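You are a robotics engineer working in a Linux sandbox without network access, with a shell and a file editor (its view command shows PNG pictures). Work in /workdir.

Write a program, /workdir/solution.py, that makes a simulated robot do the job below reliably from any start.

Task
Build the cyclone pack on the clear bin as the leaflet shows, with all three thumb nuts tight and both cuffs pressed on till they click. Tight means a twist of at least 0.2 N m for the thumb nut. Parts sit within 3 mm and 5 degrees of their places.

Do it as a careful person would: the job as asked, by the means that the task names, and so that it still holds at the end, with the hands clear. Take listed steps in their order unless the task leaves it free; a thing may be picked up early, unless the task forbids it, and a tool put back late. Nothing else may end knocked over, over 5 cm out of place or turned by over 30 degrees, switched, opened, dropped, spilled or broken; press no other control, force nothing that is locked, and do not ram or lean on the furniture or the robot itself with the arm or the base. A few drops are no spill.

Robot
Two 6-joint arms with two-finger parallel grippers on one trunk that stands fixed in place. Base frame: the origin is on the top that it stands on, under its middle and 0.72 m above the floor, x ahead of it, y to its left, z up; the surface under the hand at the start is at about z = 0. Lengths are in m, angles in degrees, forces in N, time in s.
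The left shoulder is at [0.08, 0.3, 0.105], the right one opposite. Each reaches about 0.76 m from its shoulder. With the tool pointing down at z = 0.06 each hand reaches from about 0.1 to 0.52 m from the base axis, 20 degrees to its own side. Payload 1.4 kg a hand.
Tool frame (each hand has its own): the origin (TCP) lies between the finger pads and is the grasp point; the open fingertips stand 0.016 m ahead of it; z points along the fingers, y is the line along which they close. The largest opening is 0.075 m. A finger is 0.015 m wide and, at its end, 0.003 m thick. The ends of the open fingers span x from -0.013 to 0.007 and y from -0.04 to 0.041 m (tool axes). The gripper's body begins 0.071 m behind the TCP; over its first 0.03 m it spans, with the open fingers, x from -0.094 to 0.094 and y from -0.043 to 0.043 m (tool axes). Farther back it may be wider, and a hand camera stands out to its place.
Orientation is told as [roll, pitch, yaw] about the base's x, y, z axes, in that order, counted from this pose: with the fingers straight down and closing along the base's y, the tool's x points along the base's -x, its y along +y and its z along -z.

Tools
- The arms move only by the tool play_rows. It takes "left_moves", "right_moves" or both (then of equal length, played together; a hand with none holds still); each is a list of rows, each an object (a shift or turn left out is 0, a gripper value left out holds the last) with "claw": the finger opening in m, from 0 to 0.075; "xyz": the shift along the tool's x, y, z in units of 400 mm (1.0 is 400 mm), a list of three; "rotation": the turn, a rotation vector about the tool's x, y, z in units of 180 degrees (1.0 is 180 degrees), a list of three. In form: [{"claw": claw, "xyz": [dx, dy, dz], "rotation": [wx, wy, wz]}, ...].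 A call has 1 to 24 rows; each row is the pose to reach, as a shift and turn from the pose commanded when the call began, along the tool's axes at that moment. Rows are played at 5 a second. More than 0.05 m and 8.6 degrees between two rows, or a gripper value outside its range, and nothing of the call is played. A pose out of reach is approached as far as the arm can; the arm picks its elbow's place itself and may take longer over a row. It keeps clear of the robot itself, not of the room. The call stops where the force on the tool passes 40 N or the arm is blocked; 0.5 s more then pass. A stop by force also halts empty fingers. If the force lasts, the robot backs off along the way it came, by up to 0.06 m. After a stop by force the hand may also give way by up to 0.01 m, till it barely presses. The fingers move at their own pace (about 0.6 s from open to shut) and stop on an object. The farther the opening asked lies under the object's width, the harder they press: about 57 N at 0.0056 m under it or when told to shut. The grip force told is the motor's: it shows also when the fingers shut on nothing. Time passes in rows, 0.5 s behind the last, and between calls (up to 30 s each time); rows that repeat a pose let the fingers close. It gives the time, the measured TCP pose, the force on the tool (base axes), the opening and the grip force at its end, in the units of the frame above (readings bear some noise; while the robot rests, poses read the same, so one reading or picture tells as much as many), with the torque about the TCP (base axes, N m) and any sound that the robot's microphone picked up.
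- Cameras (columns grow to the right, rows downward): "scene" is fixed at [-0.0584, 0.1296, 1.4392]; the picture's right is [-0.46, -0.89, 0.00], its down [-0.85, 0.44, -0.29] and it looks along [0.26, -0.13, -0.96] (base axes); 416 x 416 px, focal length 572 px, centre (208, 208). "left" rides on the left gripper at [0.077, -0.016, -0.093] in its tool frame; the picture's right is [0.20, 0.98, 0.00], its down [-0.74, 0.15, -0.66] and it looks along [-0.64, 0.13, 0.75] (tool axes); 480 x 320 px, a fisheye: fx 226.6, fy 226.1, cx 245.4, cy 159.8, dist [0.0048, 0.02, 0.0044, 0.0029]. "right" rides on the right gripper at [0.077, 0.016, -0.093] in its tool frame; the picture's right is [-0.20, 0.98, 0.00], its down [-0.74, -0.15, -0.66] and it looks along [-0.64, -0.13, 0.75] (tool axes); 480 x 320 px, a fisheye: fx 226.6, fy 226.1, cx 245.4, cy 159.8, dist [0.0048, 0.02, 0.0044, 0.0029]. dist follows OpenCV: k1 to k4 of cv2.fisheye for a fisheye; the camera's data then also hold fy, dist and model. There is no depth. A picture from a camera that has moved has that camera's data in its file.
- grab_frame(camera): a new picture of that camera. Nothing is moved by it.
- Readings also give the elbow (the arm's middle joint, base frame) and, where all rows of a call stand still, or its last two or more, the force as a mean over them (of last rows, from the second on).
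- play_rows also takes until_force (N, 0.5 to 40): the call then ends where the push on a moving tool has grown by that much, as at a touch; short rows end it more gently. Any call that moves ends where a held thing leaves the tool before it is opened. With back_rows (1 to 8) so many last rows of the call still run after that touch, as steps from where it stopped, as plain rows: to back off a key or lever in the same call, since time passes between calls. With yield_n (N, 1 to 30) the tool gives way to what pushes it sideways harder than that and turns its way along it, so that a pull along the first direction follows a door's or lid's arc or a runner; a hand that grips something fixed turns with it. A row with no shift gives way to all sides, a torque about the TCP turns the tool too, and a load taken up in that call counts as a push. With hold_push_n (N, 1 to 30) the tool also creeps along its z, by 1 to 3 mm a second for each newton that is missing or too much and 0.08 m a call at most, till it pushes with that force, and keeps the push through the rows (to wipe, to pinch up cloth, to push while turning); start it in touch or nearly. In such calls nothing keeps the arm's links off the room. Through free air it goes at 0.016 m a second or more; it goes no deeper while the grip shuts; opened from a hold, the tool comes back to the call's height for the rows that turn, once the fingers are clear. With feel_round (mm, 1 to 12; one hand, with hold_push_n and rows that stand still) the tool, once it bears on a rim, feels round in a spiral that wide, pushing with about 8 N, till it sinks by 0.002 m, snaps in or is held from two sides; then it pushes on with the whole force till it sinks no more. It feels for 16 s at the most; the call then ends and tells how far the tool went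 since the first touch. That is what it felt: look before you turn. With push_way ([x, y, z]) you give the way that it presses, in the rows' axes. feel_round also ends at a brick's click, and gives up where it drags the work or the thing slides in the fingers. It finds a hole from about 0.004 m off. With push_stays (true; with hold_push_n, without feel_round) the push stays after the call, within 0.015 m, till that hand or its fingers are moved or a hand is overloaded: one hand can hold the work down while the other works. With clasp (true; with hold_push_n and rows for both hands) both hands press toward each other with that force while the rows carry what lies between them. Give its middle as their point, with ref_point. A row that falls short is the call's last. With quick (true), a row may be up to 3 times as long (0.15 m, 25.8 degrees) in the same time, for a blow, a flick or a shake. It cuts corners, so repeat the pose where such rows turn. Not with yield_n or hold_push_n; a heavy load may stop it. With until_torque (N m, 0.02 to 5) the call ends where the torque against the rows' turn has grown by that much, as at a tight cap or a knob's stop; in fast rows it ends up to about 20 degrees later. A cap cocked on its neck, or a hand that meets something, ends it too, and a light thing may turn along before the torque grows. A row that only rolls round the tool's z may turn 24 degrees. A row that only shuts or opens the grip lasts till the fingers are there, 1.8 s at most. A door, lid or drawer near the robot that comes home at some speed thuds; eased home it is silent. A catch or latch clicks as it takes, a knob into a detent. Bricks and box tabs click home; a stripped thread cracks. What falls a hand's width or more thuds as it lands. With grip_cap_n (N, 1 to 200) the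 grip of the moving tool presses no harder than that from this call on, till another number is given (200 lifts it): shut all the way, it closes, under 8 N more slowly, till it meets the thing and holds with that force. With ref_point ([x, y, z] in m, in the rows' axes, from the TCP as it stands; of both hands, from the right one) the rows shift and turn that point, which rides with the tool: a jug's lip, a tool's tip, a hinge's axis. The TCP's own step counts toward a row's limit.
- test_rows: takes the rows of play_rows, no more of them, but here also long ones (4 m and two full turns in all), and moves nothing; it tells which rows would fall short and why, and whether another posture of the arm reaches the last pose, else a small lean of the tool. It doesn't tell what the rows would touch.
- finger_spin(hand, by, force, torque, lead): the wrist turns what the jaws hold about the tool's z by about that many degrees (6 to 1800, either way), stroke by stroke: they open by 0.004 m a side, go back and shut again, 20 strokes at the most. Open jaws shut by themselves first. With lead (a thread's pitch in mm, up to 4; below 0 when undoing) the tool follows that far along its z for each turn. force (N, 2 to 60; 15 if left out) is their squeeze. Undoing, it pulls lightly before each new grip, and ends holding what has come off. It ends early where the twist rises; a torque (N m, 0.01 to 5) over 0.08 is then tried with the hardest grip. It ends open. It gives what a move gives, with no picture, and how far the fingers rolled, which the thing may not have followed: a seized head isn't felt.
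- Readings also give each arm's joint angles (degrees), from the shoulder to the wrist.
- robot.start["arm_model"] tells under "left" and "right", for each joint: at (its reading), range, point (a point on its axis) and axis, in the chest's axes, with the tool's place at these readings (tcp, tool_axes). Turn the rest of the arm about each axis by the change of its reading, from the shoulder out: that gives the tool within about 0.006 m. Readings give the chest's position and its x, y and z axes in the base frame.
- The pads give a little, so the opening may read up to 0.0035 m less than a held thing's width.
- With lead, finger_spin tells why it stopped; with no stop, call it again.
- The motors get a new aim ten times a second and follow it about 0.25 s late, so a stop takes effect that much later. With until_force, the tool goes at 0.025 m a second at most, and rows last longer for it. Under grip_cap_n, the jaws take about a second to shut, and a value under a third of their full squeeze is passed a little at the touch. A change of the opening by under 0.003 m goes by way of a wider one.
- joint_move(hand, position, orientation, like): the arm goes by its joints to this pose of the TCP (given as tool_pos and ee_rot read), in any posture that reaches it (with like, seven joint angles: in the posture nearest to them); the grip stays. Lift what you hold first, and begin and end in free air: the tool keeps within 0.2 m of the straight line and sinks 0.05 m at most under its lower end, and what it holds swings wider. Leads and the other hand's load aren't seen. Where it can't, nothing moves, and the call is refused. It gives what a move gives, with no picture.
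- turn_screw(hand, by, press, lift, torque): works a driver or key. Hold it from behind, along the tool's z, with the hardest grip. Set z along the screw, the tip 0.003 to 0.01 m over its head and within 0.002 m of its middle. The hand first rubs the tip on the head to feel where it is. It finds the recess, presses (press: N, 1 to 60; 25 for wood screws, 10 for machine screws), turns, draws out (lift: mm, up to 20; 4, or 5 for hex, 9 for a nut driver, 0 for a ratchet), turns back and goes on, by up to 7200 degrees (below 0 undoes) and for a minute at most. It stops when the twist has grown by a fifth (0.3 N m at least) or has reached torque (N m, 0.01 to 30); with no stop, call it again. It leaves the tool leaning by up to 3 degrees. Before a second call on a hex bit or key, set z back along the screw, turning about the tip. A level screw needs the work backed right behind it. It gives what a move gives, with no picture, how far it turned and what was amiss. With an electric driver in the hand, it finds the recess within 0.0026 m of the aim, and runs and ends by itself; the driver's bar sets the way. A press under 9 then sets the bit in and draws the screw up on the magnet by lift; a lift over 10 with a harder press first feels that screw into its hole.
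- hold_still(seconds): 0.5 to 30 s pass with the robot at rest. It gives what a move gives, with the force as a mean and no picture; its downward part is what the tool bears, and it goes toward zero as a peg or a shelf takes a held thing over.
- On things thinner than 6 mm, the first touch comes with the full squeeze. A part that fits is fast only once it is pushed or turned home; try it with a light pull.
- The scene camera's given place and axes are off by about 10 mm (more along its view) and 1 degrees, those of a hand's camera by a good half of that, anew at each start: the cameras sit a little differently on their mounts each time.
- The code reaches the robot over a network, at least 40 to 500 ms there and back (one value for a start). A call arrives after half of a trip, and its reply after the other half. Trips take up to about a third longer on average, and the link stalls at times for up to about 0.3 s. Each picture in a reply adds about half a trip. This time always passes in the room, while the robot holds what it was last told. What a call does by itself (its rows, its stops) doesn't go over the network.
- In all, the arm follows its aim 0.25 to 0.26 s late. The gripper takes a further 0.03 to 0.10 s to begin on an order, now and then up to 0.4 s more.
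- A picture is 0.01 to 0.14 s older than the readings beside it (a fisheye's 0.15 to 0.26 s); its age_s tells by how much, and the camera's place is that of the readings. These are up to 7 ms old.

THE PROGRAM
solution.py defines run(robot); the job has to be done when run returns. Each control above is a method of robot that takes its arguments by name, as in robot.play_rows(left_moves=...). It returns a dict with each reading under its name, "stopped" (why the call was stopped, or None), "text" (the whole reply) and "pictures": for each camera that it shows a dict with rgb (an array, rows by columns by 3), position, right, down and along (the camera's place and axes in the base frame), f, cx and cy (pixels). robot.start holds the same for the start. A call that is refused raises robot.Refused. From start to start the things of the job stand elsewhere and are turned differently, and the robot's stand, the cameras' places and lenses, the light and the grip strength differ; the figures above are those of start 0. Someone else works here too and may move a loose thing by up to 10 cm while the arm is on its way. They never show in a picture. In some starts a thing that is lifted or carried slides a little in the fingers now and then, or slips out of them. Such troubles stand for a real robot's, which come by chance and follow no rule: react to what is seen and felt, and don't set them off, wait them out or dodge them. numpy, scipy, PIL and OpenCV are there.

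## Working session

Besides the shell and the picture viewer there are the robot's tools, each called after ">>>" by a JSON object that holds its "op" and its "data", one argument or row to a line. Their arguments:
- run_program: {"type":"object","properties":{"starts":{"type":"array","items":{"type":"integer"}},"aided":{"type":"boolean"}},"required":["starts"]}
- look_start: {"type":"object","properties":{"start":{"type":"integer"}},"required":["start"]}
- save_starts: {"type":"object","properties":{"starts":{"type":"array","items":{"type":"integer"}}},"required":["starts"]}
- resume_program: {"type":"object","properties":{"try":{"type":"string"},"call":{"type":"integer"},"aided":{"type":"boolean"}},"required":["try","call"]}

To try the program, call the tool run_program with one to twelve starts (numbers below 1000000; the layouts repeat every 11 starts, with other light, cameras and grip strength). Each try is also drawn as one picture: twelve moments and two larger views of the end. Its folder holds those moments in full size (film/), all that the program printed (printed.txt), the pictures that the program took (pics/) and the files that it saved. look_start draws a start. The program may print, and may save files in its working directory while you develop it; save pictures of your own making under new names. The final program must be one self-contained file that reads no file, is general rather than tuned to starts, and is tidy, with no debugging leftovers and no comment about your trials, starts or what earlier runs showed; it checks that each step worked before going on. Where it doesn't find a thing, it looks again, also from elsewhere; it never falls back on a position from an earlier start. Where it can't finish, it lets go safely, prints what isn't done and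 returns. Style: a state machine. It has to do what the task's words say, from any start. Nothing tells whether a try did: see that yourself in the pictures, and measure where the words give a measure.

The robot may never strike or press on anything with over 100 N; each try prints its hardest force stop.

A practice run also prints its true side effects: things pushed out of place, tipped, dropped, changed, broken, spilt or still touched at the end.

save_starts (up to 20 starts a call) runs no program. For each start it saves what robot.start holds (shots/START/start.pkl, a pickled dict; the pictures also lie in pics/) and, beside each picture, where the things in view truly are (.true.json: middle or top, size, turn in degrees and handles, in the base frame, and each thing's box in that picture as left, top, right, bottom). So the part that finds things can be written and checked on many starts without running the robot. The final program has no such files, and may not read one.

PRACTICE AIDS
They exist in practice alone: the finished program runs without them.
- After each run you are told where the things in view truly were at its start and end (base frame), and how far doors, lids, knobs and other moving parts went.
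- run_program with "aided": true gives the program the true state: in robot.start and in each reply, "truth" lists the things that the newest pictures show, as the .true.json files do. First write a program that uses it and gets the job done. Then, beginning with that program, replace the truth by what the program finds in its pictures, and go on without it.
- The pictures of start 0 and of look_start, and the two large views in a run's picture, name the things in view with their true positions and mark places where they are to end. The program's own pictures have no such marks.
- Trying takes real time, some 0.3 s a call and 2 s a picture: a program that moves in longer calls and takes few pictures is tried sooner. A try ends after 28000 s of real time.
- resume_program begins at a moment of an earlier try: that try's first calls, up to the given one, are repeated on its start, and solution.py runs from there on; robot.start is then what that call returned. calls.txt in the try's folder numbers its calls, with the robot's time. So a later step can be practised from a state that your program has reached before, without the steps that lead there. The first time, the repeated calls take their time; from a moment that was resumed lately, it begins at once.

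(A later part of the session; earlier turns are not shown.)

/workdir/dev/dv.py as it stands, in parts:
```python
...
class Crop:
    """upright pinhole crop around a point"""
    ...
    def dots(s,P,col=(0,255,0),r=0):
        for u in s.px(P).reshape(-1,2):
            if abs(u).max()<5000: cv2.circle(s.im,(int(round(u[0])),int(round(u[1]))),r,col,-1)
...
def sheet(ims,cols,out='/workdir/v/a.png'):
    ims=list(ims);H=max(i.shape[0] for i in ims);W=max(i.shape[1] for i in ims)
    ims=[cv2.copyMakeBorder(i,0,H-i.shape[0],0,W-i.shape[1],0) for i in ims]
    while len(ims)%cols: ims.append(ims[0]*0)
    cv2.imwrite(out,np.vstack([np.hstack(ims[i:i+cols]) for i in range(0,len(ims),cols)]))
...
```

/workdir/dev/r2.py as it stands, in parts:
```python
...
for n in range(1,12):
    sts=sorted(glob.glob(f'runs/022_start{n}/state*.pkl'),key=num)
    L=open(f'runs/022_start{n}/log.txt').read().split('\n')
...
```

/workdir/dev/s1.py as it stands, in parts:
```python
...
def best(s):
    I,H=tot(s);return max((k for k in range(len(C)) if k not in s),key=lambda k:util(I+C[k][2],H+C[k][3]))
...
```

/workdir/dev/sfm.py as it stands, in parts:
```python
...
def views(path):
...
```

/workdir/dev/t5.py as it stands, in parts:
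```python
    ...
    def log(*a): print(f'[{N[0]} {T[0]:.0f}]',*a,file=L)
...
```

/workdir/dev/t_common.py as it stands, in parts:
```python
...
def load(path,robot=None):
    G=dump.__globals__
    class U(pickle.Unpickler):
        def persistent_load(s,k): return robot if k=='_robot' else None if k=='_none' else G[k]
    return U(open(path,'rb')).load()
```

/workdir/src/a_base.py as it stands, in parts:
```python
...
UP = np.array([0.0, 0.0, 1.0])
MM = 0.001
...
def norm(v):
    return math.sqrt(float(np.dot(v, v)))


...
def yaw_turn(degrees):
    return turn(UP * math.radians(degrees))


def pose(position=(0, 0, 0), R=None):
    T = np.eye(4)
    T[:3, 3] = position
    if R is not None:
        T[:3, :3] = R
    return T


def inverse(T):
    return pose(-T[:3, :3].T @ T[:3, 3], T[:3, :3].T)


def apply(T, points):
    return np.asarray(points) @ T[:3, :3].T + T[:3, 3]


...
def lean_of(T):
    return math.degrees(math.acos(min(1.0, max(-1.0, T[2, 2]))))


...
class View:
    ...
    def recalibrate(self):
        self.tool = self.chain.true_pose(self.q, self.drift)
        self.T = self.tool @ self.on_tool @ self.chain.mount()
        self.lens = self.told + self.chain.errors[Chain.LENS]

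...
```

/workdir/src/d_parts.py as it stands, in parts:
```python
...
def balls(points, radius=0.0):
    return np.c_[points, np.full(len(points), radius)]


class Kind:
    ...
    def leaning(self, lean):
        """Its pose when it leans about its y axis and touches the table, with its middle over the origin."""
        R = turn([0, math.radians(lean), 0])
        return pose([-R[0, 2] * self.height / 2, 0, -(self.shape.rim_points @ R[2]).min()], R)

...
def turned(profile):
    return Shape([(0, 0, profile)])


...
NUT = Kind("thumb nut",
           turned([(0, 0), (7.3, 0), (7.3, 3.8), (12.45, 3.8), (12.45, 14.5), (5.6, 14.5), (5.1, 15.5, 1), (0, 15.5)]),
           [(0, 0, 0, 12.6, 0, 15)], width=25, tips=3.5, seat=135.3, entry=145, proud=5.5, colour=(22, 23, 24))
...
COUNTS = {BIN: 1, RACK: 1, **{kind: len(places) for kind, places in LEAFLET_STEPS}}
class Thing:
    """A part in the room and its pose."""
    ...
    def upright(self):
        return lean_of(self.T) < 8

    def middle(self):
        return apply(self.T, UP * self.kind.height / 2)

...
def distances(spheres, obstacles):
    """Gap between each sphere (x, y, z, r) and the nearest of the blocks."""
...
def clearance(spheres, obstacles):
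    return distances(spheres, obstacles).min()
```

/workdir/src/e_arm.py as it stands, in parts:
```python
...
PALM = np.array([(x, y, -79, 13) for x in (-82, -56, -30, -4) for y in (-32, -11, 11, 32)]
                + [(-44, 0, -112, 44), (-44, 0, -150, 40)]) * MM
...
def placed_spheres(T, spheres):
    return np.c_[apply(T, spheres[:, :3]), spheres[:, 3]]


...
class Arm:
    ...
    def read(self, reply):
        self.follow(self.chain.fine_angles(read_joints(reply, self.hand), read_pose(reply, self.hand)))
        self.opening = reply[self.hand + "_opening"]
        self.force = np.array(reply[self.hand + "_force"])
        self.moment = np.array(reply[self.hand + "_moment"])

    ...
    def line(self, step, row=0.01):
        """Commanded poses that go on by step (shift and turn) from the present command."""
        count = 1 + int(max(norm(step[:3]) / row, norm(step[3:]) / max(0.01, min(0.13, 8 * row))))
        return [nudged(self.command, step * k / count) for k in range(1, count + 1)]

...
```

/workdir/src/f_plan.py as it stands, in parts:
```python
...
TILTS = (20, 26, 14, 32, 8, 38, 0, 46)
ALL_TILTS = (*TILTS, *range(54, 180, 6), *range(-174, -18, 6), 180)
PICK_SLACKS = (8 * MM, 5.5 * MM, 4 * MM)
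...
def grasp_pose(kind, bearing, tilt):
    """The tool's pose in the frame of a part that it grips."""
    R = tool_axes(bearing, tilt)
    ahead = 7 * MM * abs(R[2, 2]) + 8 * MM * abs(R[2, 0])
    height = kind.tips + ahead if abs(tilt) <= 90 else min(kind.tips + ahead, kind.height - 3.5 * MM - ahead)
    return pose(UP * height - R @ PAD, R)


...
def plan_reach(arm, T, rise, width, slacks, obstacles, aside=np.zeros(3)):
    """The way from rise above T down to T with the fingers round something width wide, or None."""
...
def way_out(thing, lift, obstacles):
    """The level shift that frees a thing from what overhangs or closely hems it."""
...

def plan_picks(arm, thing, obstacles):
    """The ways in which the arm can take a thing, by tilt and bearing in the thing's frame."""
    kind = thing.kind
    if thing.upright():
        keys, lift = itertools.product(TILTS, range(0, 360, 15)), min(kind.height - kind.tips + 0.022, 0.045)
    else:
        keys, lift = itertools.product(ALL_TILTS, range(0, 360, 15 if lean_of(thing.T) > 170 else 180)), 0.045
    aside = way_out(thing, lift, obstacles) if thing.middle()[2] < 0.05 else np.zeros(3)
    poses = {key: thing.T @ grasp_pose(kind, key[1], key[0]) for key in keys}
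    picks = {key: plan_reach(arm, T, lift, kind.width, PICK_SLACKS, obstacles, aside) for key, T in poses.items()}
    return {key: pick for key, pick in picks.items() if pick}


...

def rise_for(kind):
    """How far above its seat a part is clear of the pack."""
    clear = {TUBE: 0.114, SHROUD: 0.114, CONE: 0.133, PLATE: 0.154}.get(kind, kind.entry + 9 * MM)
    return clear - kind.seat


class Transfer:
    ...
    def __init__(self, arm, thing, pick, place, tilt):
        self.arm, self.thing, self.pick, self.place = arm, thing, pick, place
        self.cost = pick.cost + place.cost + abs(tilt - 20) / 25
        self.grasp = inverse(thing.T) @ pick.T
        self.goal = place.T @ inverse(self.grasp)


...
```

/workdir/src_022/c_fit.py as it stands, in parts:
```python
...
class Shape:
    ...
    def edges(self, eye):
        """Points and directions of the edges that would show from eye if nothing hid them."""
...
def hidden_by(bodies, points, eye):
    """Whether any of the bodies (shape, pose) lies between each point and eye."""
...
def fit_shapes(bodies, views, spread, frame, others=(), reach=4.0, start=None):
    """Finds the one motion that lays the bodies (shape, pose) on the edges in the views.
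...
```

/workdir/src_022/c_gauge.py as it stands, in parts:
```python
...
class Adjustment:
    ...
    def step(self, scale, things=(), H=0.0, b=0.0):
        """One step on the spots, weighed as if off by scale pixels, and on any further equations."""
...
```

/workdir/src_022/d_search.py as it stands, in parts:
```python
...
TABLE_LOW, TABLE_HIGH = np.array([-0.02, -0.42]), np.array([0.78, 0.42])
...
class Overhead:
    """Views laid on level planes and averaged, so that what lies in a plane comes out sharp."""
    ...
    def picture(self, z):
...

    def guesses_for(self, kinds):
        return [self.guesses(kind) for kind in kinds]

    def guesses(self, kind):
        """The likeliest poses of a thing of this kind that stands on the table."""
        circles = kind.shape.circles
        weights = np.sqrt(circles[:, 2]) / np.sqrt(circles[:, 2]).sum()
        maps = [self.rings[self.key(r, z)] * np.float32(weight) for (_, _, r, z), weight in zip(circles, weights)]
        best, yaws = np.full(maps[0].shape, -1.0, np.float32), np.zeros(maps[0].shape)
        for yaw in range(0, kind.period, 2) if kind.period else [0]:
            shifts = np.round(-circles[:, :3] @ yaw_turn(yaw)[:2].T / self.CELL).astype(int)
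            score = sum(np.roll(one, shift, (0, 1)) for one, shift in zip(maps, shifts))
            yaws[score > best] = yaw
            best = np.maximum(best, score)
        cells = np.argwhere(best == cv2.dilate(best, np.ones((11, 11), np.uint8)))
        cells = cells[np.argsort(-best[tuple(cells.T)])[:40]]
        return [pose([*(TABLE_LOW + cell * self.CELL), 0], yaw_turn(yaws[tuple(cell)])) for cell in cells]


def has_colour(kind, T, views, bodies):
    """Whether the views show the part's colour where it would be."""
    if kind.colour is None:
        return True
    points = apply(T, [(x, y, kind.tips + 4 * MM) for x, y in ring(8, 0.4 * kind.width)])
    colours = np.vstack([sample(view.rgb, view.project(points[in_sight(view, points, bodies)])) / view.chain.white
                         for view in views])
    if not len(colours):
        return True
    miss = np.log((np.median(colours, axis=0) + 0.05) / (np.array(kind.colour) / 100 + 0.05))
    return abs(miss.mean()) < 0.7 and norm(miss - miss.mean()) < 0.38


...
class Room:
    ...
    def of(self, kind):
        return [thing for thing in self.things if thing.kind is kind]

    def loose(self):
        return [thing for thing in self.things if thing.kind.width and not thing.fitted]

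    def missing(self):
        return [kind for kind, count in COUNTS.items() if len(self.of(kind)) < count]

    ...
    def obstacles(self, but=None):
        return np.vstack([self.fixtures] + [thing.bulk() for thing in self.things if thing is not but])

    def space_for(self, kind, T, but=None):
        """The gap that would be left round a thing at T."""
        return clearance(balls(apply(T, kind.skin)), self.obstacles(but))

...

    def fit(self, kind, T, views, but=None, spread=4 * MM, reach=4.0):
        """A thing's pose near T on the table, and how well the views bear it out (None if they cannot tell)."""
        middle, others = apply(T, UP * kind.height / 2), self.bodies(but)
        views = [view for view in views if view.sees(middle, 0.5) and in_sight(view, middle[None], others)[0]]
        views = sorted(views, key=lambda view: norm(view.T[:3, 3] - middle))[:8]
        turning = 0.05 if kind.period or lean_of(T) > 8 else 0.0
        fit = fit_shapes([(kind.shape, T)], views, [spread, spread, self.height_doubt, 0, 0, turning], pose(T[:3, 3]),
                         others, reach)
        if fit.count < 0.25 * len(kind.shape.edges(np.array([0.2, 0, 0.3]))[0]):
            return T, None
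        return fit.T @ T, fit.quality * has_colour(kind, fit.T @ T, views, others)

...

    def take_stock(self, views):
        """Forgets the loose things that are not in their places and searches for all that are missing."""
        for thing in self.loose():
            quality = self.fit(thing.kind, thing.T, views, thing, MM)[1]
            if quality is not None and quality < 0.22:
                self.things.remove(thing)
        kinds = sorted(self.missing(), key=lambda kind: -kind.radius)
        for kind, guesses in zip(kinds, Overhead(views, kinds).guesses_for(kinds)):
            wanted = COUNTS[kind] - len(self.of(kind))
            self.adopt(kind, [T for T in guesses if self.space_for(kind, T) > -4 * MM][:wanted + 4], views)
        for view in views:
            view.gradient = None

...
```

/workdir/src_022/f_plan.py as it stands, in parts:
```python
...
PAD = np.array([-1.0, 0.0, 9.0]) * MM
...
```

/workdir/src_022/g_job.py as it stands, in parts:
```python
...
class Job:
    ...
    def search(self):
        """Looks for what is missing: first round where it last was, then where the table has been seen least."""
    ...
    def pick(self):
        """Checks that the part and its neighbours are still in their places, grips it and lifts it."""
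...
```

```bash
cd /workdir; cat dev/sv.py; grep -n "held thumb" runs/022_start{1,4,11}/log.txt | cut -c1-220
```

```text
# usage: sv.py run start:call ... : shows the logged views with the thing's model
exec(open('/workdir/dev/dv.py').read())
rows=[]
for a in sys.argv[2:]:
    s,c=a.split(':');R=f'/workdir/runs/{sys.argv[1]}_start{s}/views/';NS=[int(f[:-4]) for f in os.listdir(R)]
    n,state,v,th,held,tr=load(R+f'{min(NS,key=lambda n:abs(n-int(c)))}.pkl')
    im=np.ascontiguousarray(v.rgb[:,:,::-1]);cv2.putText(im,f'{s}:{n} {state}',(3,14),0,0.5,(0,255,255),1);c2=im[:,:320]*0
    if th is not None:
        T=th.T if held is None else v.tool@held
        C=Crop(v,apply(T,UP*th.kind.height/2),max(th.kind.radius*1.3,th.kind.height*0.7,0.03),320);C.gamma(0.7)
        p,_=th.kind.shape.edges(apply(inverse(T),v.T[:3,3]));p=apply(T,p);C.dots(p[~hidden_by([(th.kind.shape,T)],p,v.T[:3,3])],r=1);c2=C.im
    rows.append(np.hstack([im,c2]))
sheet(rows,2 if len(rows)>2 else 1)
runs/022_start1/log.txt:426:[549 942]    held thumb nut q 0.61 [ 1.  -0.1  0.9  0.   0.2  0. ] SLID 0.68 [ 2.4 -0.3 -0.  -0.  -0.6  0.3] o 0.023
runs/022_start1/log.txt:428:[553 950]    held thumb nut q 0.61 [-1.1 -0.2 -1.3 -0.  -0.5 -0.2] o 0.023
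runs/022_start1/log.txt:486:[686 1260]    held thumb nut q 0.66 [ 0.7 -0.   0.4  0.  -0.  -0. ] SLID 0.73 [ 2.1  0.1 -0.4 -0.  -0.9  0.9] o 0.0226
runs/022_start1/log.txt:488:[689 1265]    held thumb nut q 0.38 [-0.1  0.1  0.  -0.  -0.3  0.1] o 0.0226
runs/022_start1/log.txt:554:[857 1616]    held thumb nut q 0.76 [ 0.6 -0.   0.1 -0.   0.1  0. ] SLID 0.82 [ 1.5  0.2 -0.5 -0.  -0.6 -0.2] o 0.0229
runs/022_start1/log.txt:556:[860 1622]    held thumb nut q 0.67 [ 0.1  0.2  0.2  0.  -0.1  0.1] o 0.0229
runs/022_start1/log.txt:564:[869 1633]    held thumb nut q 0.69 [ 0.1 -0.  -0.2  0.  -0.2 -0. ] alt 0.75 [ 0.5  0.  -0.6  0.  -1.   0.3] o 0.0228
runs/022_start4/log.txt:477:[622 1068]    held thumb nut q 0.58 [ 0.7  0.1  0.8 -0.  -1.2  0. ] SLID 0.65 [ 2.8 -0.1 -0.1 -0.1 -2.4 -0.9] o 0.0236
runs/022_start4/log.txt:479:[625 1074]    held thumb nut q 0.55 [-0.   0.1 -0.1 -0.1 -0.1  0. ] o 0.0236
runs/022_start11/log.txt:435:[555 1036]    held thumb nut q 0.69 [ 0.7  0.3  0.6 -0.  -0.3  0. ] alt 0.74 [ 1.4  0.4  0.2  0.  -0.8  0.1] o 0.0244
runs/022_start11/log.txt:437:[558 1042]    held thumb nut q 0.54 [ 0.3  0.  -0.1 -0.  -0.2  0. ] SLID 0.6 [ 1.4  0.2 -0.8 -0.  -1.2  0.7] o 0.0244
runs/022_start11/log.txt:495:[689 1376]    held thumb nut q 0.26 [ 0.2  0.1  0.4 -0.1  1.3  0. ] SLID 0.4 [ 5.4  0.  -1.   0.   1.8 -0. ] o 0.0239
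runs/022_start11/log.txt:497:[693 1385]    held thumb nut q 0.4 [-0.4  0.1  0.4  0.  -2.3  0.1] SLID 0.61 [-4.2  0.   0.8  0.  -1.7  1.7] o 0.0239
runs/022_start11/log.txt:513:[715 1427]    held thumb nut q 0.65 [ 0.3 -0.3  0.  -0.   0.3 -0. ] o 0.024
runs/022_start11/log.txt:515:[718 1432]    held thumb nut q 0.54 [ 0.1 -0.2 -0.  -0.  -0.1 -0.1] o 0.024
runs/022_start11/log.txt:569:[855 1788]    held thumb nut q 0.41 [ 0.1  0.1  1.4 -0.   0.8 -0. ] alt 0.45 [-1.2  0.1  1.6 -0.1  1.1 -0.1] o 0.023
runs/022_start11/log.txt:571:[859 1797]    held thumb nut q 0.6 [-0.5  0.1 -1.6 -0.1  0.  -0. ] o 0.023
runs/022_start11/log.txt:586:[878 1831]    held thumb nut q 0.52 [ 1.  -0.4  1.9 -0.  -0.9  0.1] SLID 0.65 [ 2.4 -0.5  1.3 -0.1 -1.3  4.5] o 0.0238
runs/022_start11/log.txt:588:[881 1837]    held thumb nut q 0.43 [ 0.1  0.2 -0.   0.  -1.   0.1] alt 0.46 [ 2.2  0.2 -0.9  0.  -1.7  1.1] o 0.0238
runs/022_start11/log.txt:596:[892 1852]    held thumb nut q 0.38 [ 0.1  0.2 -0.1  0.  -0.3  0. ] alt 0.41 [ 2.1  0.1 -0.9 -0.  -0.6  0.7] o 0.0238
runs/022_start11/log.txt:604:[899 1861]    held thumb nut q 0.35 [-0.   0.2 -0.2  0.   0.6  0. ] o 0.0238
```

```bash
cd /workdir; python3 dev/sv.py 022 1:857 4:622 11:689 11:693 11:878 11:715 && echo ok
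```

```text
ok
```

View /workdir/v/a.png

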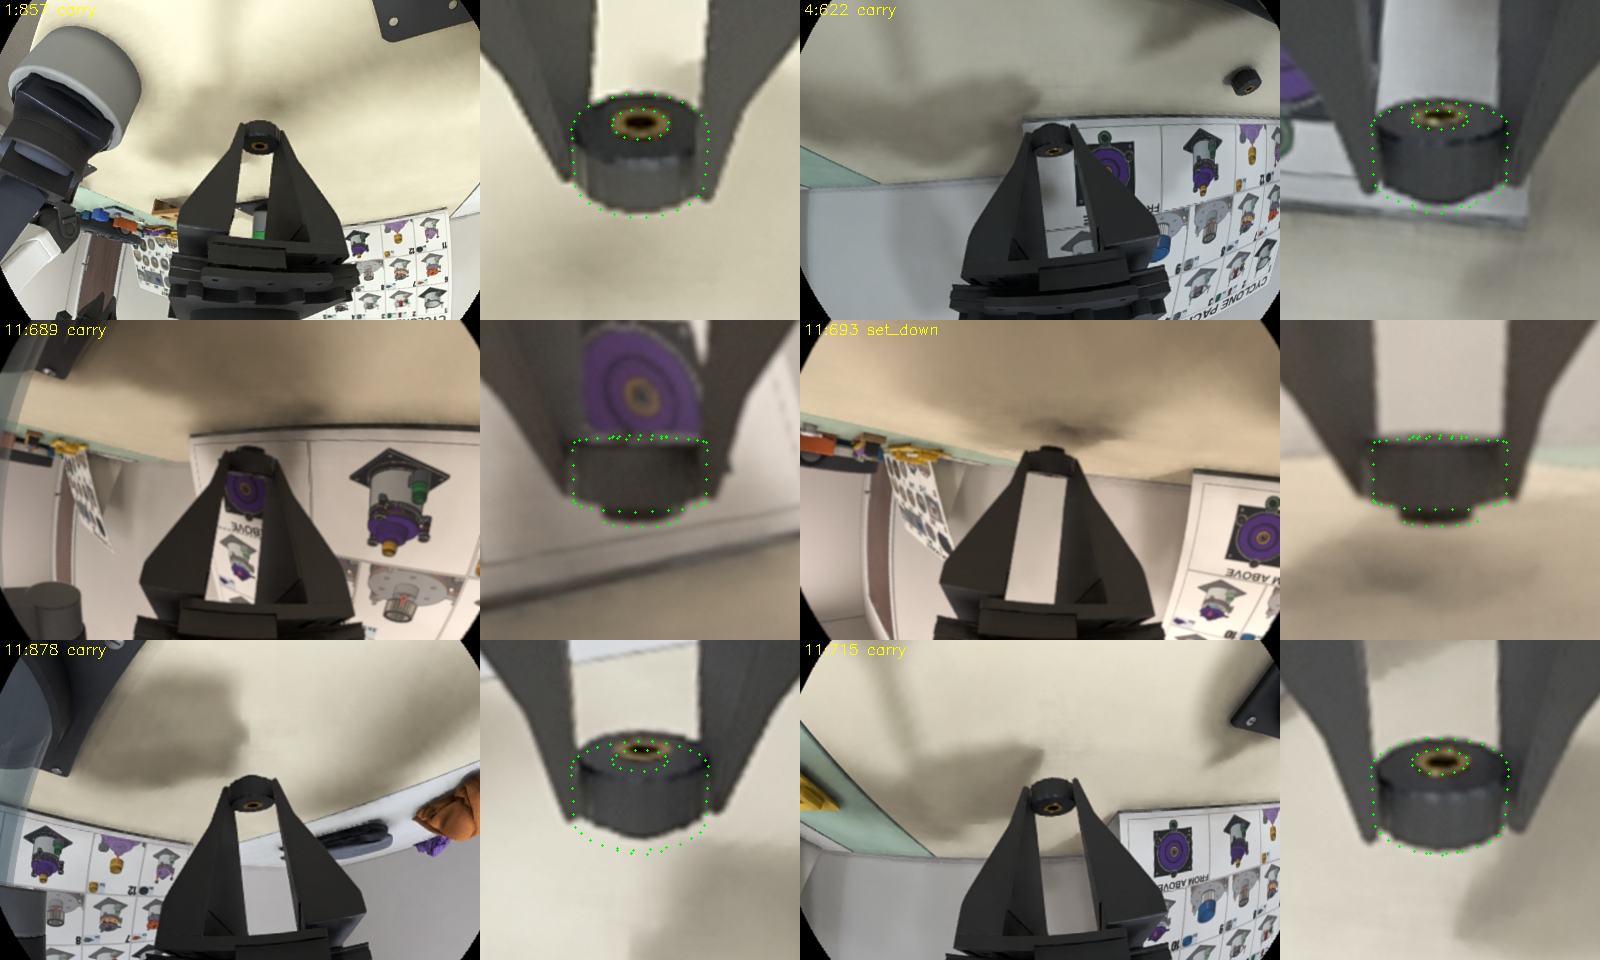

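```bash
cd /workdir; for k in tube green shroud carrier "purple cone" gasket plate pleated sleeve lid yellow; do echo -n "$k: "; python3 dev/l1.py 022 "$k" | grep -v "^[a-z]" | python3 -c "
import sys,re
L=[(float(re.search(r'raw (\S+)',l)[1]),'STICK' in l,' S' in l.split('raw')[0]) for l in sys.stdin]
print(*sorted(f'{a}'+'S'*s for a,b,s in L if not b)[::1 if len(L)<20 else 4],'| stuck',*[a for a,b,s in L if b])"; done
cat > dev/r3.py <<'E'
exec(open('/workdir/dev/dv.py').read())
D=[]
for n in range(1,12):
    L=open(f'runs/022_start{n}/log.txt').read().split('\n')
    for l in L:
        if 'held thumb nut' in l:
            c=int(l[1:].split()[0]);x=load(f'runs/022_start{n}/views/{c}.pkl')
            if x[1]=='carry': D.append((n,c,x[2],x[4]))
for r,top in((12.45,14.5),(12.2,14.5),(12.0,14.5),(12.2,14.0),(12.0,14.0)):
    S=turned([(0, 0), (7.3, 0), (7.3, 3.8), (r, 3.8), (r, top), (5.6, top), (5.1, top+1, 1), (0, top+1)]);R=[]
    for n,c,v,held in D:
        across=v.tool[:3,1];ahead=np.cross(across,UP)/norm(across[:2]);frame=pose(apply(v.tool,PAD),np.c_[ahead,across,np.cross(ahead,across)])
        f=fit_shapes([(S,v.tool@held)],[v],[3*MM,.3*MM,3*MM,.006,.03,.02],frame)
        g=fit_shapes([(S,v.tool@held)],[v],[.7*MM,.3*MM,.7*MM,.006,.03,.02],frame);R.append([f.quality,*f.step[:3]*1e3,g.quality,*g.step[:3]*1e3])
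    R=np.array(R);print(r,top,len(R),np.median(R,0).round(2),R.std(0).round(2))
E
python3 dev/r3.py
```

```text
tube: -0.1 -0.2 -0.3 -0.3 -0.3 -0.7 -0.7 -0.8 -0.9 -1.2 0.1 | stuck
green: -0.1 -0.5 -0.6 -0.6 -0.9 -1.3S 0.0 0.0S 0.2 1.2 | stuck 7.4
shroud: -0.1 -0.1S -0.3 -0.4 -0.4 -0.5 -0.9 -2.3 0.0 0.3 | stuck
carrier: -0.1 0.0 0.2 0.5 0.5 0.5 0.8 0.8 1.0 1.1 | stuck
purple cone: -0.1 -0.1 -0.2 0.0 0.0 0.1 0.1 0.3 0.3 0.3S 0.4S 0.5 0.7 0.7 0.9 | stuck
gasket: -0.0 -0.1 -0.1 0.0 0.3 0.3 0.4 0.6 | stuck 20.6
plate: -0.4 0.0 0.1 0.1 0.2 0.5 2.0 2.0 | stuck 10.6 11.2
pleated: -0.0 0.0 0.2 0.6 0.7 0.8 0.9 1.2 | stuck
sleeve: 0.5 0.6 0.7 0.8 0.8 0.9 0.9 0.9 | stuck
lid: 0.5 0.5 0.7 1.6 1.6 1.6 2.0 2.1 | stuck
yellow: 0.5 0.6 1.1 7.9 | stuck
12.45 14.5 24 [ 0.63  1.2  -0.07  0.24  0.6   0.56 -0.02  0.61] [0.13 1.47 0.25 0.8  0.13 0.27 0.21 0.44]
12.2 14.5 24 [ 0.65  0.51 -0.05  0.62  0.65  0.4  -0.01  0.69] [0.13 1.42 0.22 0.78 0.14 0.28 0.25 0.44]
12.0 14.5 24 [ 0.66  0.03 -0.01  0.98  0.64  0.23 -0.    0.75] [0.14 1.47 0.19 0.76 0.15 0.26 0.24 0.43]
12.2 14.0 24 [ 0.67 -0.45 -0.02  1.5   0.62  0.19 -0.03  0.95] [0.16 1.34 0.16 0.67 0.18 0.24 0.21 0.48]
12.0 14.0 24 [ 0.61 -1.11 -0.02  1.93  0.58  0.14  0.01  1.02] [0.17 1.78 0.14 0.91 0.16 0.22 0.18 0.5 ]
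```

```bash
cd /workdir; python3 - <<'E'
def sub(path,old,new,cnt=1):
    s=open(path).read();assert s.count(old)>=1,(path,old);assert cnt!=1 or s.count(old)==1,(path,old,s.count(old));open(path,'w').write(s.replace(old,new))
P='src/d_parts.py'
sub(P,"(7.3, 3.8), (12.45, 3.8), (12.45, 14.5),","(7.3, 3.8), (12.2, 3.8), (12.2, 14.5),")
F='src/f_plan.py'
s=open(F).read()
a=s.index('def plan_picks');b=s.index('def rise_for')
s=s[:a]+'''def grasps_at(kind, T, tilts):
    """Poses of the tool round a part that is at T, by tilt and bearing; the fingers close along a level line."""
    keys = itertools.product(tilts, range(0, 360, 15 if abs(T[2, 2]) > 0.999 else 180))
    poses = {(tilt, bearing): T @ grasp_pose(kind, bearing, tilt) for tilt, bearing in keys}
    return {key: tool for key, tool in poses.items() if tool[2, 2] < -0.45}


def plan_picks(arm, thing, obstacles):
    """The ways in which the arm can take a thing, by tilt and bearing."""
    kind = thing.kind
    tilts, lift = TILTS, min(kind.height - kind.tips + 0.022, 0.045)
    if not thing.upright():
        tilts = [tilt for tilt in ALL_TILTS if clearance(placed_spheres(grasp_pose(kind, 0, tilt), PALM), kind.bulk) > 0]
        lift = 0.045
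    aside = way_out(thing, lift, obstacles) if thing.middle()[2] < 0.05 else np.zeros(3)
    picks = {key: plan_reach(arm, T, lift, kind.width, PICK_SLACKS, obstacles, aside)
             for key, T in grasps_at(kind, thing.T, tilts).items()}
    return {key: pick for key, pick in picks.items() if pick}


def plan_places(arm, kind, goal, rise, obstacles, tilts):
    """The ways in which the arm can set a part down at goal from rise above it, by tilt and bearing."""
    places = {key: plan_reach(arm, T, rise, kind.width, (3.5 * MM,), obstacles)
              for key, T in grasps_at(kind, goal, tilts).items()}
    for (tilt, _), place in places.items():
        if place and goal[2, 3] > 0 and lean_of(goal) < 1:
            place.cost += max(0, tilt - 32) / 4
    return {key: place for key, place in places.items() if place}


'''+s[b:]
open(F,'w').write(s)
sub(F,'''        self.arm, self.thing, self.pick, self.place = arm, thing, pick, place
        self.cost = pick.cost + place.cost + abs(tilt - 20) / 25
''','''        self.arm, self.thing, self.pick, self.place, self.tilt = arm, thing, pick, place, tilt
        self.cost = pick.cost + place.cost + abs(160 - lean_of(pick.T)) / 25
''')
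S='src/d_search.py'
sub(S,'''    def guesses_for(self, kinds):
        return [self.guesses(kind) for kind in kinds]

''','''    def peaks(self, score):
        """The cells and points of the table where score is highest."""
        cells = np.argwhere(score == cv2.dilate(score, np.ones((11, 11), np.uint8)))
        cells = cells[np.argsort(-score[tuple(cells.T)])[:40]]
        return [(tuple(cell), [*(TABLE_LOW + cell * self.CELL), 0]) for cell in cells]

    def patches(self, kind):
        """Spots where the table shows most of a part's colour."""
        like = np.exp(-colour_miss(kind, self.picture(kind.width / 2)) ** 2).astype(np.float32)
        return [pose(point) for _, point in self.peaks(cv2.GaussianBlur(like, (0, 0), 0.35 * kind.width / self.CELL))]

''')
sub(S,'''        cells = np.argwhere(best == cv2.dilate(best, np.ones((11, 11), np.uint8)))
        cells = cells[np.argsort(-best[tuple(cells.T)])[:40]]
        return [pose([*(TABLE_LOW + cell * self.CELL), 0], yaw_turn(yaws[tuple(cell)])) for cell in cells]

''','''        return [pose(point, yaw_turn(yaws[cell])) for cell, point in self.peaks(best)]


def colour_miss(kind, colours):
    """How far colours, in shares of the table's, are from a part's; up to 1 passes."""
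    miss = np.log((colours + 0.05) / (np.array(kind.colour) / 100 + 0.05))
    level = miss.mean(-1)
    return np.maximum(np.abs(level) / 0.7, np.linalg.norm(miss - level[..., None], axis=-1) / 0.38)

''')
sub(S,'''    if not len(colours):
        return True
    miss = np.log((np.median(colours, axis=0) + 0.05) / (np.array(kind.colour) / 100 + 0.05))
    return abs(miss.mean()) < 0.7 and norm(miss - miss.mean()) < 0.38
''','''    return not len(colours) or colour_miss(kind, np.median(colours, axis=0)) < 1
''')
sub(S,'''def fit(self, kind, T, views, but=None, spread=4 * MM, reach=4.0):''','''def fit(self, kind, T, views, but=None, spread=4 * MM, reach=4.0, most=8):''')
sub(S,'''- middle))[:8]
        turning = 0.05 if kind.period or lean_of(T) > 8 else 0.0
        fit = fit_shapes([(kind.shape, T)], views, [spread, spread, self.height_doubt, 0, 0, turning], pose(T[:3, 3]),
                         others, reach)''','''- middle))[:most]
        turning = 0.15 if 8 < lean_of(T) < 172 else 0.05 * bool(kind.period)
        fit = fit_shapes([(kind.shape, T)], views, [spread, spread, self.height_doubt, 0, 0, turning], pose(middle),
                         others, reach)''')
s=open(S).read()
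a=s.index('    def take_stock')
s=s[:a]+'''    def take_stock(self, views, fallen_too=False):
        """Forgets the loose things that are not in their places and searches for all that are missing."""
        for thing in self.loose():
            quality = self.fit(thing.kind, thing.T, views, thing, MM)[1]
            if quality is not None and quality < 0.22:
                self.things.remove(thing)
        kinds = sorted(self.missing(), key=lambda kind: -kind.radius)
        overhead = Overhead(views, kinds)
        standing = [overhead.guesses(kind) for kind in kinds]
        overhead.rings.clear()
        for kind, guesses in zip(kinds, standing):
            wanted = COUNTS[kind] - len(self.of(kind))
            guesses = [T for T in guesses if self.space_for(kind, T) > -4 * MM][:wanted + 4]
            if fallen_too and not kind.period:
                guesses += self.fallen_guesses(kind, overhead.patches(kind), wanted + 2, views)
            self.adopt(kind, guesses, views)
        for view in views:
            view.gradient = None

    def fallen_guesses(self, kind, patches, count, views):
        """The likeliest poses of a part that lies on its side or its head in one of the patches."""
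        gaps = distances(balls([T[:3, 3] + UP * kind.width / 2 for T in patches]), self.obstacles())
        rests = [pose(R=yaw_turn(yaw)) @ kind.leaning(kind.lying) for yaw in range(0, 360, 20)]
        guesses = []
        for patch in [T for T, space in zip(patches, gaps) if space > 0.25 * kind.width][:count]:
            fits = [self.fit(kind, patch @ rest, views, None, 6 * MM, 7, 3) for rest in rests]
            guesses += [T for T, _ in sorted(fits, key=lambda fit: -(fit[1] or 0))[:3]]
            guesses.append(self.fit(kind, patch @ kind.leaning(180), views, None, 6 * MM, 7)[0])
        return guesses

    def adopt(self, kind, guesses, views):
        """Takes the guesses that the views bear out for things; in doubt a thing stands upright."""
        fits = [self.fit(kind, T, views) for T in guesses]
        for T, quality in sorted(fits, key=lambda fit: -(fit[1] or 0) - 0.05 * (lean_of(fit[0]) < 8)):
            if (quality or 0) > 0.3 and kind in self.missing() and self.space_for(kind, T) > -3 * MM:
                self.things.append(Thing(kind, T))
'''
open(S,'w').write(s)
E
ls runs/022_start5/state* runs/022_start7/state* | tr '\n' ' '; cat > dev/r4.py <<'E'
exec(open('/workdir/dev/dv.py').read())
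num=lambda f:int(''.join(c for c in os.path.basename(f) if c.isdigit()))
ims=[]
for n,c0 in((5,505),(7,320)):
    sts=[f for f in sorted(glob.glob(f'runs/022_start{n}/state*.pkl'),key=num) if num(f)>c0]
    for f in sts:
        _,st,job=load(f)
        if st=='search' and len(job.views)>=4: break
    print(f,len(job.views),[k.name for k in job.room.missing()]);t=time.time()
    R=job.room;old=list(R.things)
    f0=R.fit
    def fit(kind,T,views,but=None,spread=4*MM,reach=4.,most=8):
        r=f0(kind,T,views,but,spread,reach,most)
        if but is None and reach==4: print('  ',(r[0][:3,3]*1e3).round(),round(lean_of(r[0])),round(math.degrees(math.atan2(r[0][1,2],r[0][0,2]))),r[1] and round(r[1],2))
        return r
    R.fit=fit
    R.take_stock(job.views,True);print(time.time()-t)
    for th in R.things:
        if th not in old:
            print(th.kind.name,th.middle(),lean_of(th.T))
            for v in job.views[:4]:
                C=Crop(v,th.middle(),0.04,240);p,_=th.kind.shape.edges(apply(inverse(th.T),v.T[:3,3]));p=apply(th.T,p);C.dots(p[~hidden_by([(th.kind.shape,th.T)],p,v.T[:3,3])]);ims.append(C.im)
sheet(ims,4)
E
python3 dev/r4.py
```

```text
runs/022_start5/state118.pkl runs/022_start5/state159.pkl runs/022_start5/state199.pkl runs/022_start5/state241.pkl runs/022_start5/state271.pkl runs/022_start5/state298.pkl runs/022_start5/state319.pkl runs/022_start5/state340.pkl runs/022_start5/state373.pkl runs/022_start5/state404.pkl runs/022_start5/state432.pkl runs/022_start5/state459.pkl runs/022_start5/state492.pkl runs/022_start5/state503.pkl runs/022_start5/state504.pkl runs/022_start5/state524.pkl runs/022_start5/state543.pkl runs/022_start5/state571.pkl runs/022_start5/state607.pkl runs/022_start5/state611.pkl runs/022_start5/state630.pkl runs/022_start5/state649.pkl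 runs/022_start5/state687.pkl runs/022_start5/state726.pkl runs/022_start5/state770.pkl runs/022_start5/state811.pkl runs/022_start5/state82.pkl runs/022_start5/state855.pkl runs/022_start5/state893.pkl runs/022_start7/state107.pkl runs/022_start7/state130.pkl runs/022_start7/state166.pkl runs/022_start7/state198.pkl runs/022_start7/state233.pkl runs/022_start7/state261.pkl runs/022_start7/state288.pkl runs/022_start7/state316.pkl runs/022_start7/state319.pkl runs/022_start7/state338.pkl runs/022_start7/state355.pkl runs/022_start7/state397.pkl runs/022_start7/state426.pkl runs/022_start7/state431.pkl runs/022_start7/state452.pkl runs/022_start7/state468.pkl runs/022_start7/state505.pkl runs/022_start7/state545.pkl runs/022_start7/state588.pkl runs/022_start7/state630.pkl runs/022_start7/state673.pkl runs/022_start7/state715.pkl runs/022_start7/state82.pkl runs/022_start5/state524.pkl 6 ['purple cone']
   [490.  18.   0.] 0 0 None
   [438. 122.   0.] 0 0 0.0
   [ 290. -178.    0.] 0 0 None
   [ 290. -136.    0.] 0 0 None
   [ 247. -136.    0.] 0 0 None
   [210.  86.   3.] 75 174 0.48
   [210.  86.   3.] 75 174 0.48
   [210.  86.   3.] 75 174 0.48
   [177.  88.  44.] 180 0 0.28
   [300. -56.   4.] 75 -4 0.0
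   [307. -69.   4.] 75 36 0.0
   [302. -68.   3.] 75 34 0.0
   [324. -58.  44.] 180 0 0.0
   [707. 105.   4.] 75 6 0.0
   [707.  95.   4.] 75 23 0.0
   [712.  91.   4.] 75 32 0.0
   [748. 105.  44.] 180 0 0.0
5.2649054527282715
purple cone [0.18895321 0.0883443  0.00931709] 74.6
runs/022_start7/state338.pkl 6 ['purple cone']
   [ 300. -153.    0.] 0 0 None
   [ 301. -112.    0.] 0 0 None
   [ 300. -196.    0.] 0 0 None
   [318.  45.   0.] 0 0 None
   [404.  45.   0.] 0 0 None
   [530.  40.   4.] 75 -93 0.45
   [516.  -2.   4.] 75 56 0.0
   [516.  -2.   4.] 75 55 0.0
   [532.   7.  44.] 180 0 0.19
   [382.  15.   4.] 75 0 None
   [383.   8.   4.] 75 20 None
   [387.   1.   4.] 75 40 None
   [415.  24.  44.] 180 0 0.13
   [ 712. -102.    4.] 75 -4 0.0
   [ 723. -106.    4.] 75 31 0.0
   [ 717. -115.    4.] 75 48 0.0
   [739. -99.  44.] 180 0 0.0
4.496901750564575
purple cone [0.52874149 0.01850831 0.01005111] 74.6
```

View /workdir/v/a.png

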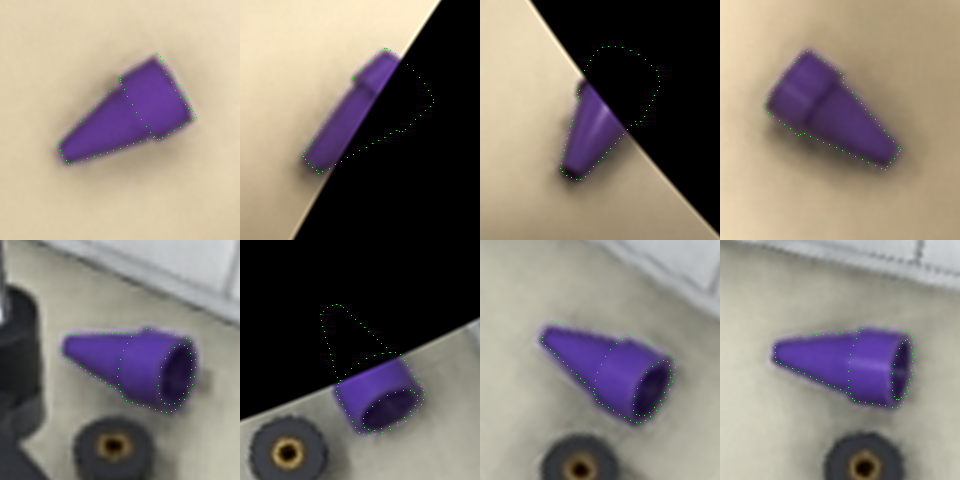

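```bash
cd /workdir; python3 - <<'E'
def sub(path,old,new,cnt=1):
    s=open(path).read();assert s.count(old)>=1,(path,old);assert cnt!=1 or s.count(old)==1,(path,old,s.count(old));open(path,'w').write(s.replace(old,new))
S='src/d_search.py'
sub(S,'''            fits = [self.fit(kind, patch @ rest, views, None, 6 * MM, 7, 3) for rest in rests]
            guesses += [T for T, _ in sorted(fits, key=lambda fit: -(fit[1] or 0))[:3]]
''','''            fits = [(patch @ rest, 0.0) for rest in rests]
            for reach in (9, 6):
                fits = [self.fit(kind, T, views, None, reach * MM, reach, 4) for T, _ in fits]
            guesses += [T for T, _ in sorted(fits, key=lambda fit: -(fit[1] or 0))[:4]]
''')
E
cat >> dev/dv.py <<'E'
num=lambda f:int(''.join(c for c in os.path.basename(f) if c.isdigit()))
def first_state(run,n):
    f=min(glob.glob(f'/workdir/runs/{run}_start{n}/state*.pkl'),key=num);c,_,job=load(f);V=[]
    for g in sorted(glob.glob(f'/workdir/runs/{run}_start{n}/views/*.pkl'),key=num):
        if num(g)<=c:
            v=load(g)[2];v.chain=job.rig.arms[v.hand].chain;v.recalibrate();V.append(v)
    return job,V
E
cat > dev/r5.py <<'E'
exec(open('/workdir/dev/dv.py').read())
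import collections
D=collections.defaultdict(list)
for n in range(1,12,2):
    job,V=first_state('022',n);R=job.room
    for th in R.loose():
        k=th.kind
        if k.period: continue
        q=R.fit(k,th.T,V,th,most=5)[1];T=R.fit(k,pose(th.T[:3,3])@k.leaning(180),V,th,6*MM,7,5)[0];p=R.fit(k,T,V,th,most=5)[1]
        D[k.name].append((q or 0,(q or 0)-(p or 0)))
for k,d in D.items(): d=np.array(d);print(k,'q',d[:,0].min().round(2),np.median(d[:,0]).round(2),'lead',np.sort(d[:,1])[:6].round(2))
E
python3 dev/r5.py; python3 dev/r4.py | grep -v "None\| 0.0$"
```

```text
blue foam sleeve q 0.62 0.63 lead [-0.   -0.   -0.   -0.    0.01  0.02]
mesh shroud q 0.46 0.5 lead [-0.02 -0.02 -0.    0.    0.01  0.01]
red dust tube q 0.47 0.56 lead [0.17 0.21 0.23 0.25 0.27 0.27]
white pleated filter q 0.45 0.49 lead [-0.09 -0.09 -0.08 -0.08 -0.07 -0.06]
green inlet cuff q 0.48 0.53 lead [0.04 0.07 0.07 0.08 0.12 0.14]
yellow outlet cuff q 0.39 0.45 lead [0.1  0.11 0.14 0.14 0.16 0.19]
purple cone q 0.44 0.57 lead [0.25 0.26 0.28 0.3  0.31 0.33]
thumb nut q 0.45 0.62 lead [-0.09 -0.05  0.    0.    0.    0.01]
runs/022_start5/state524.pkl 6 ['purple cone']
   [210.  86.   3.] 75 174 0.48
   [210.  86.   3.] 75 174 0.48
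   [210.  86.   3.] 75 174 0.48
   [210.  86.   3.] 75 174 0.49
   [177.  88.  44.] 180 0 0.28
9.49215054512024
purple cone [0.18896678 0.08837366 0.00927082] 74.6
runs/022_start7/state338.pkl 6 ['purple cone']
   [530.  40.   4.] 75 -93 0.45
   [530.  40.   4.] 75 -93 0.45
   [530.  40.   4.] 75 -93 0.45
   [496.   4.   3.] 75 0 0.21
   [532.   7.  44.] 180 0 0.19
   [415.  24.  44.] 180 0 0.13
8.942510843276978
purple cone [0.528803   0.01860539 0.00982601] 74.6
```

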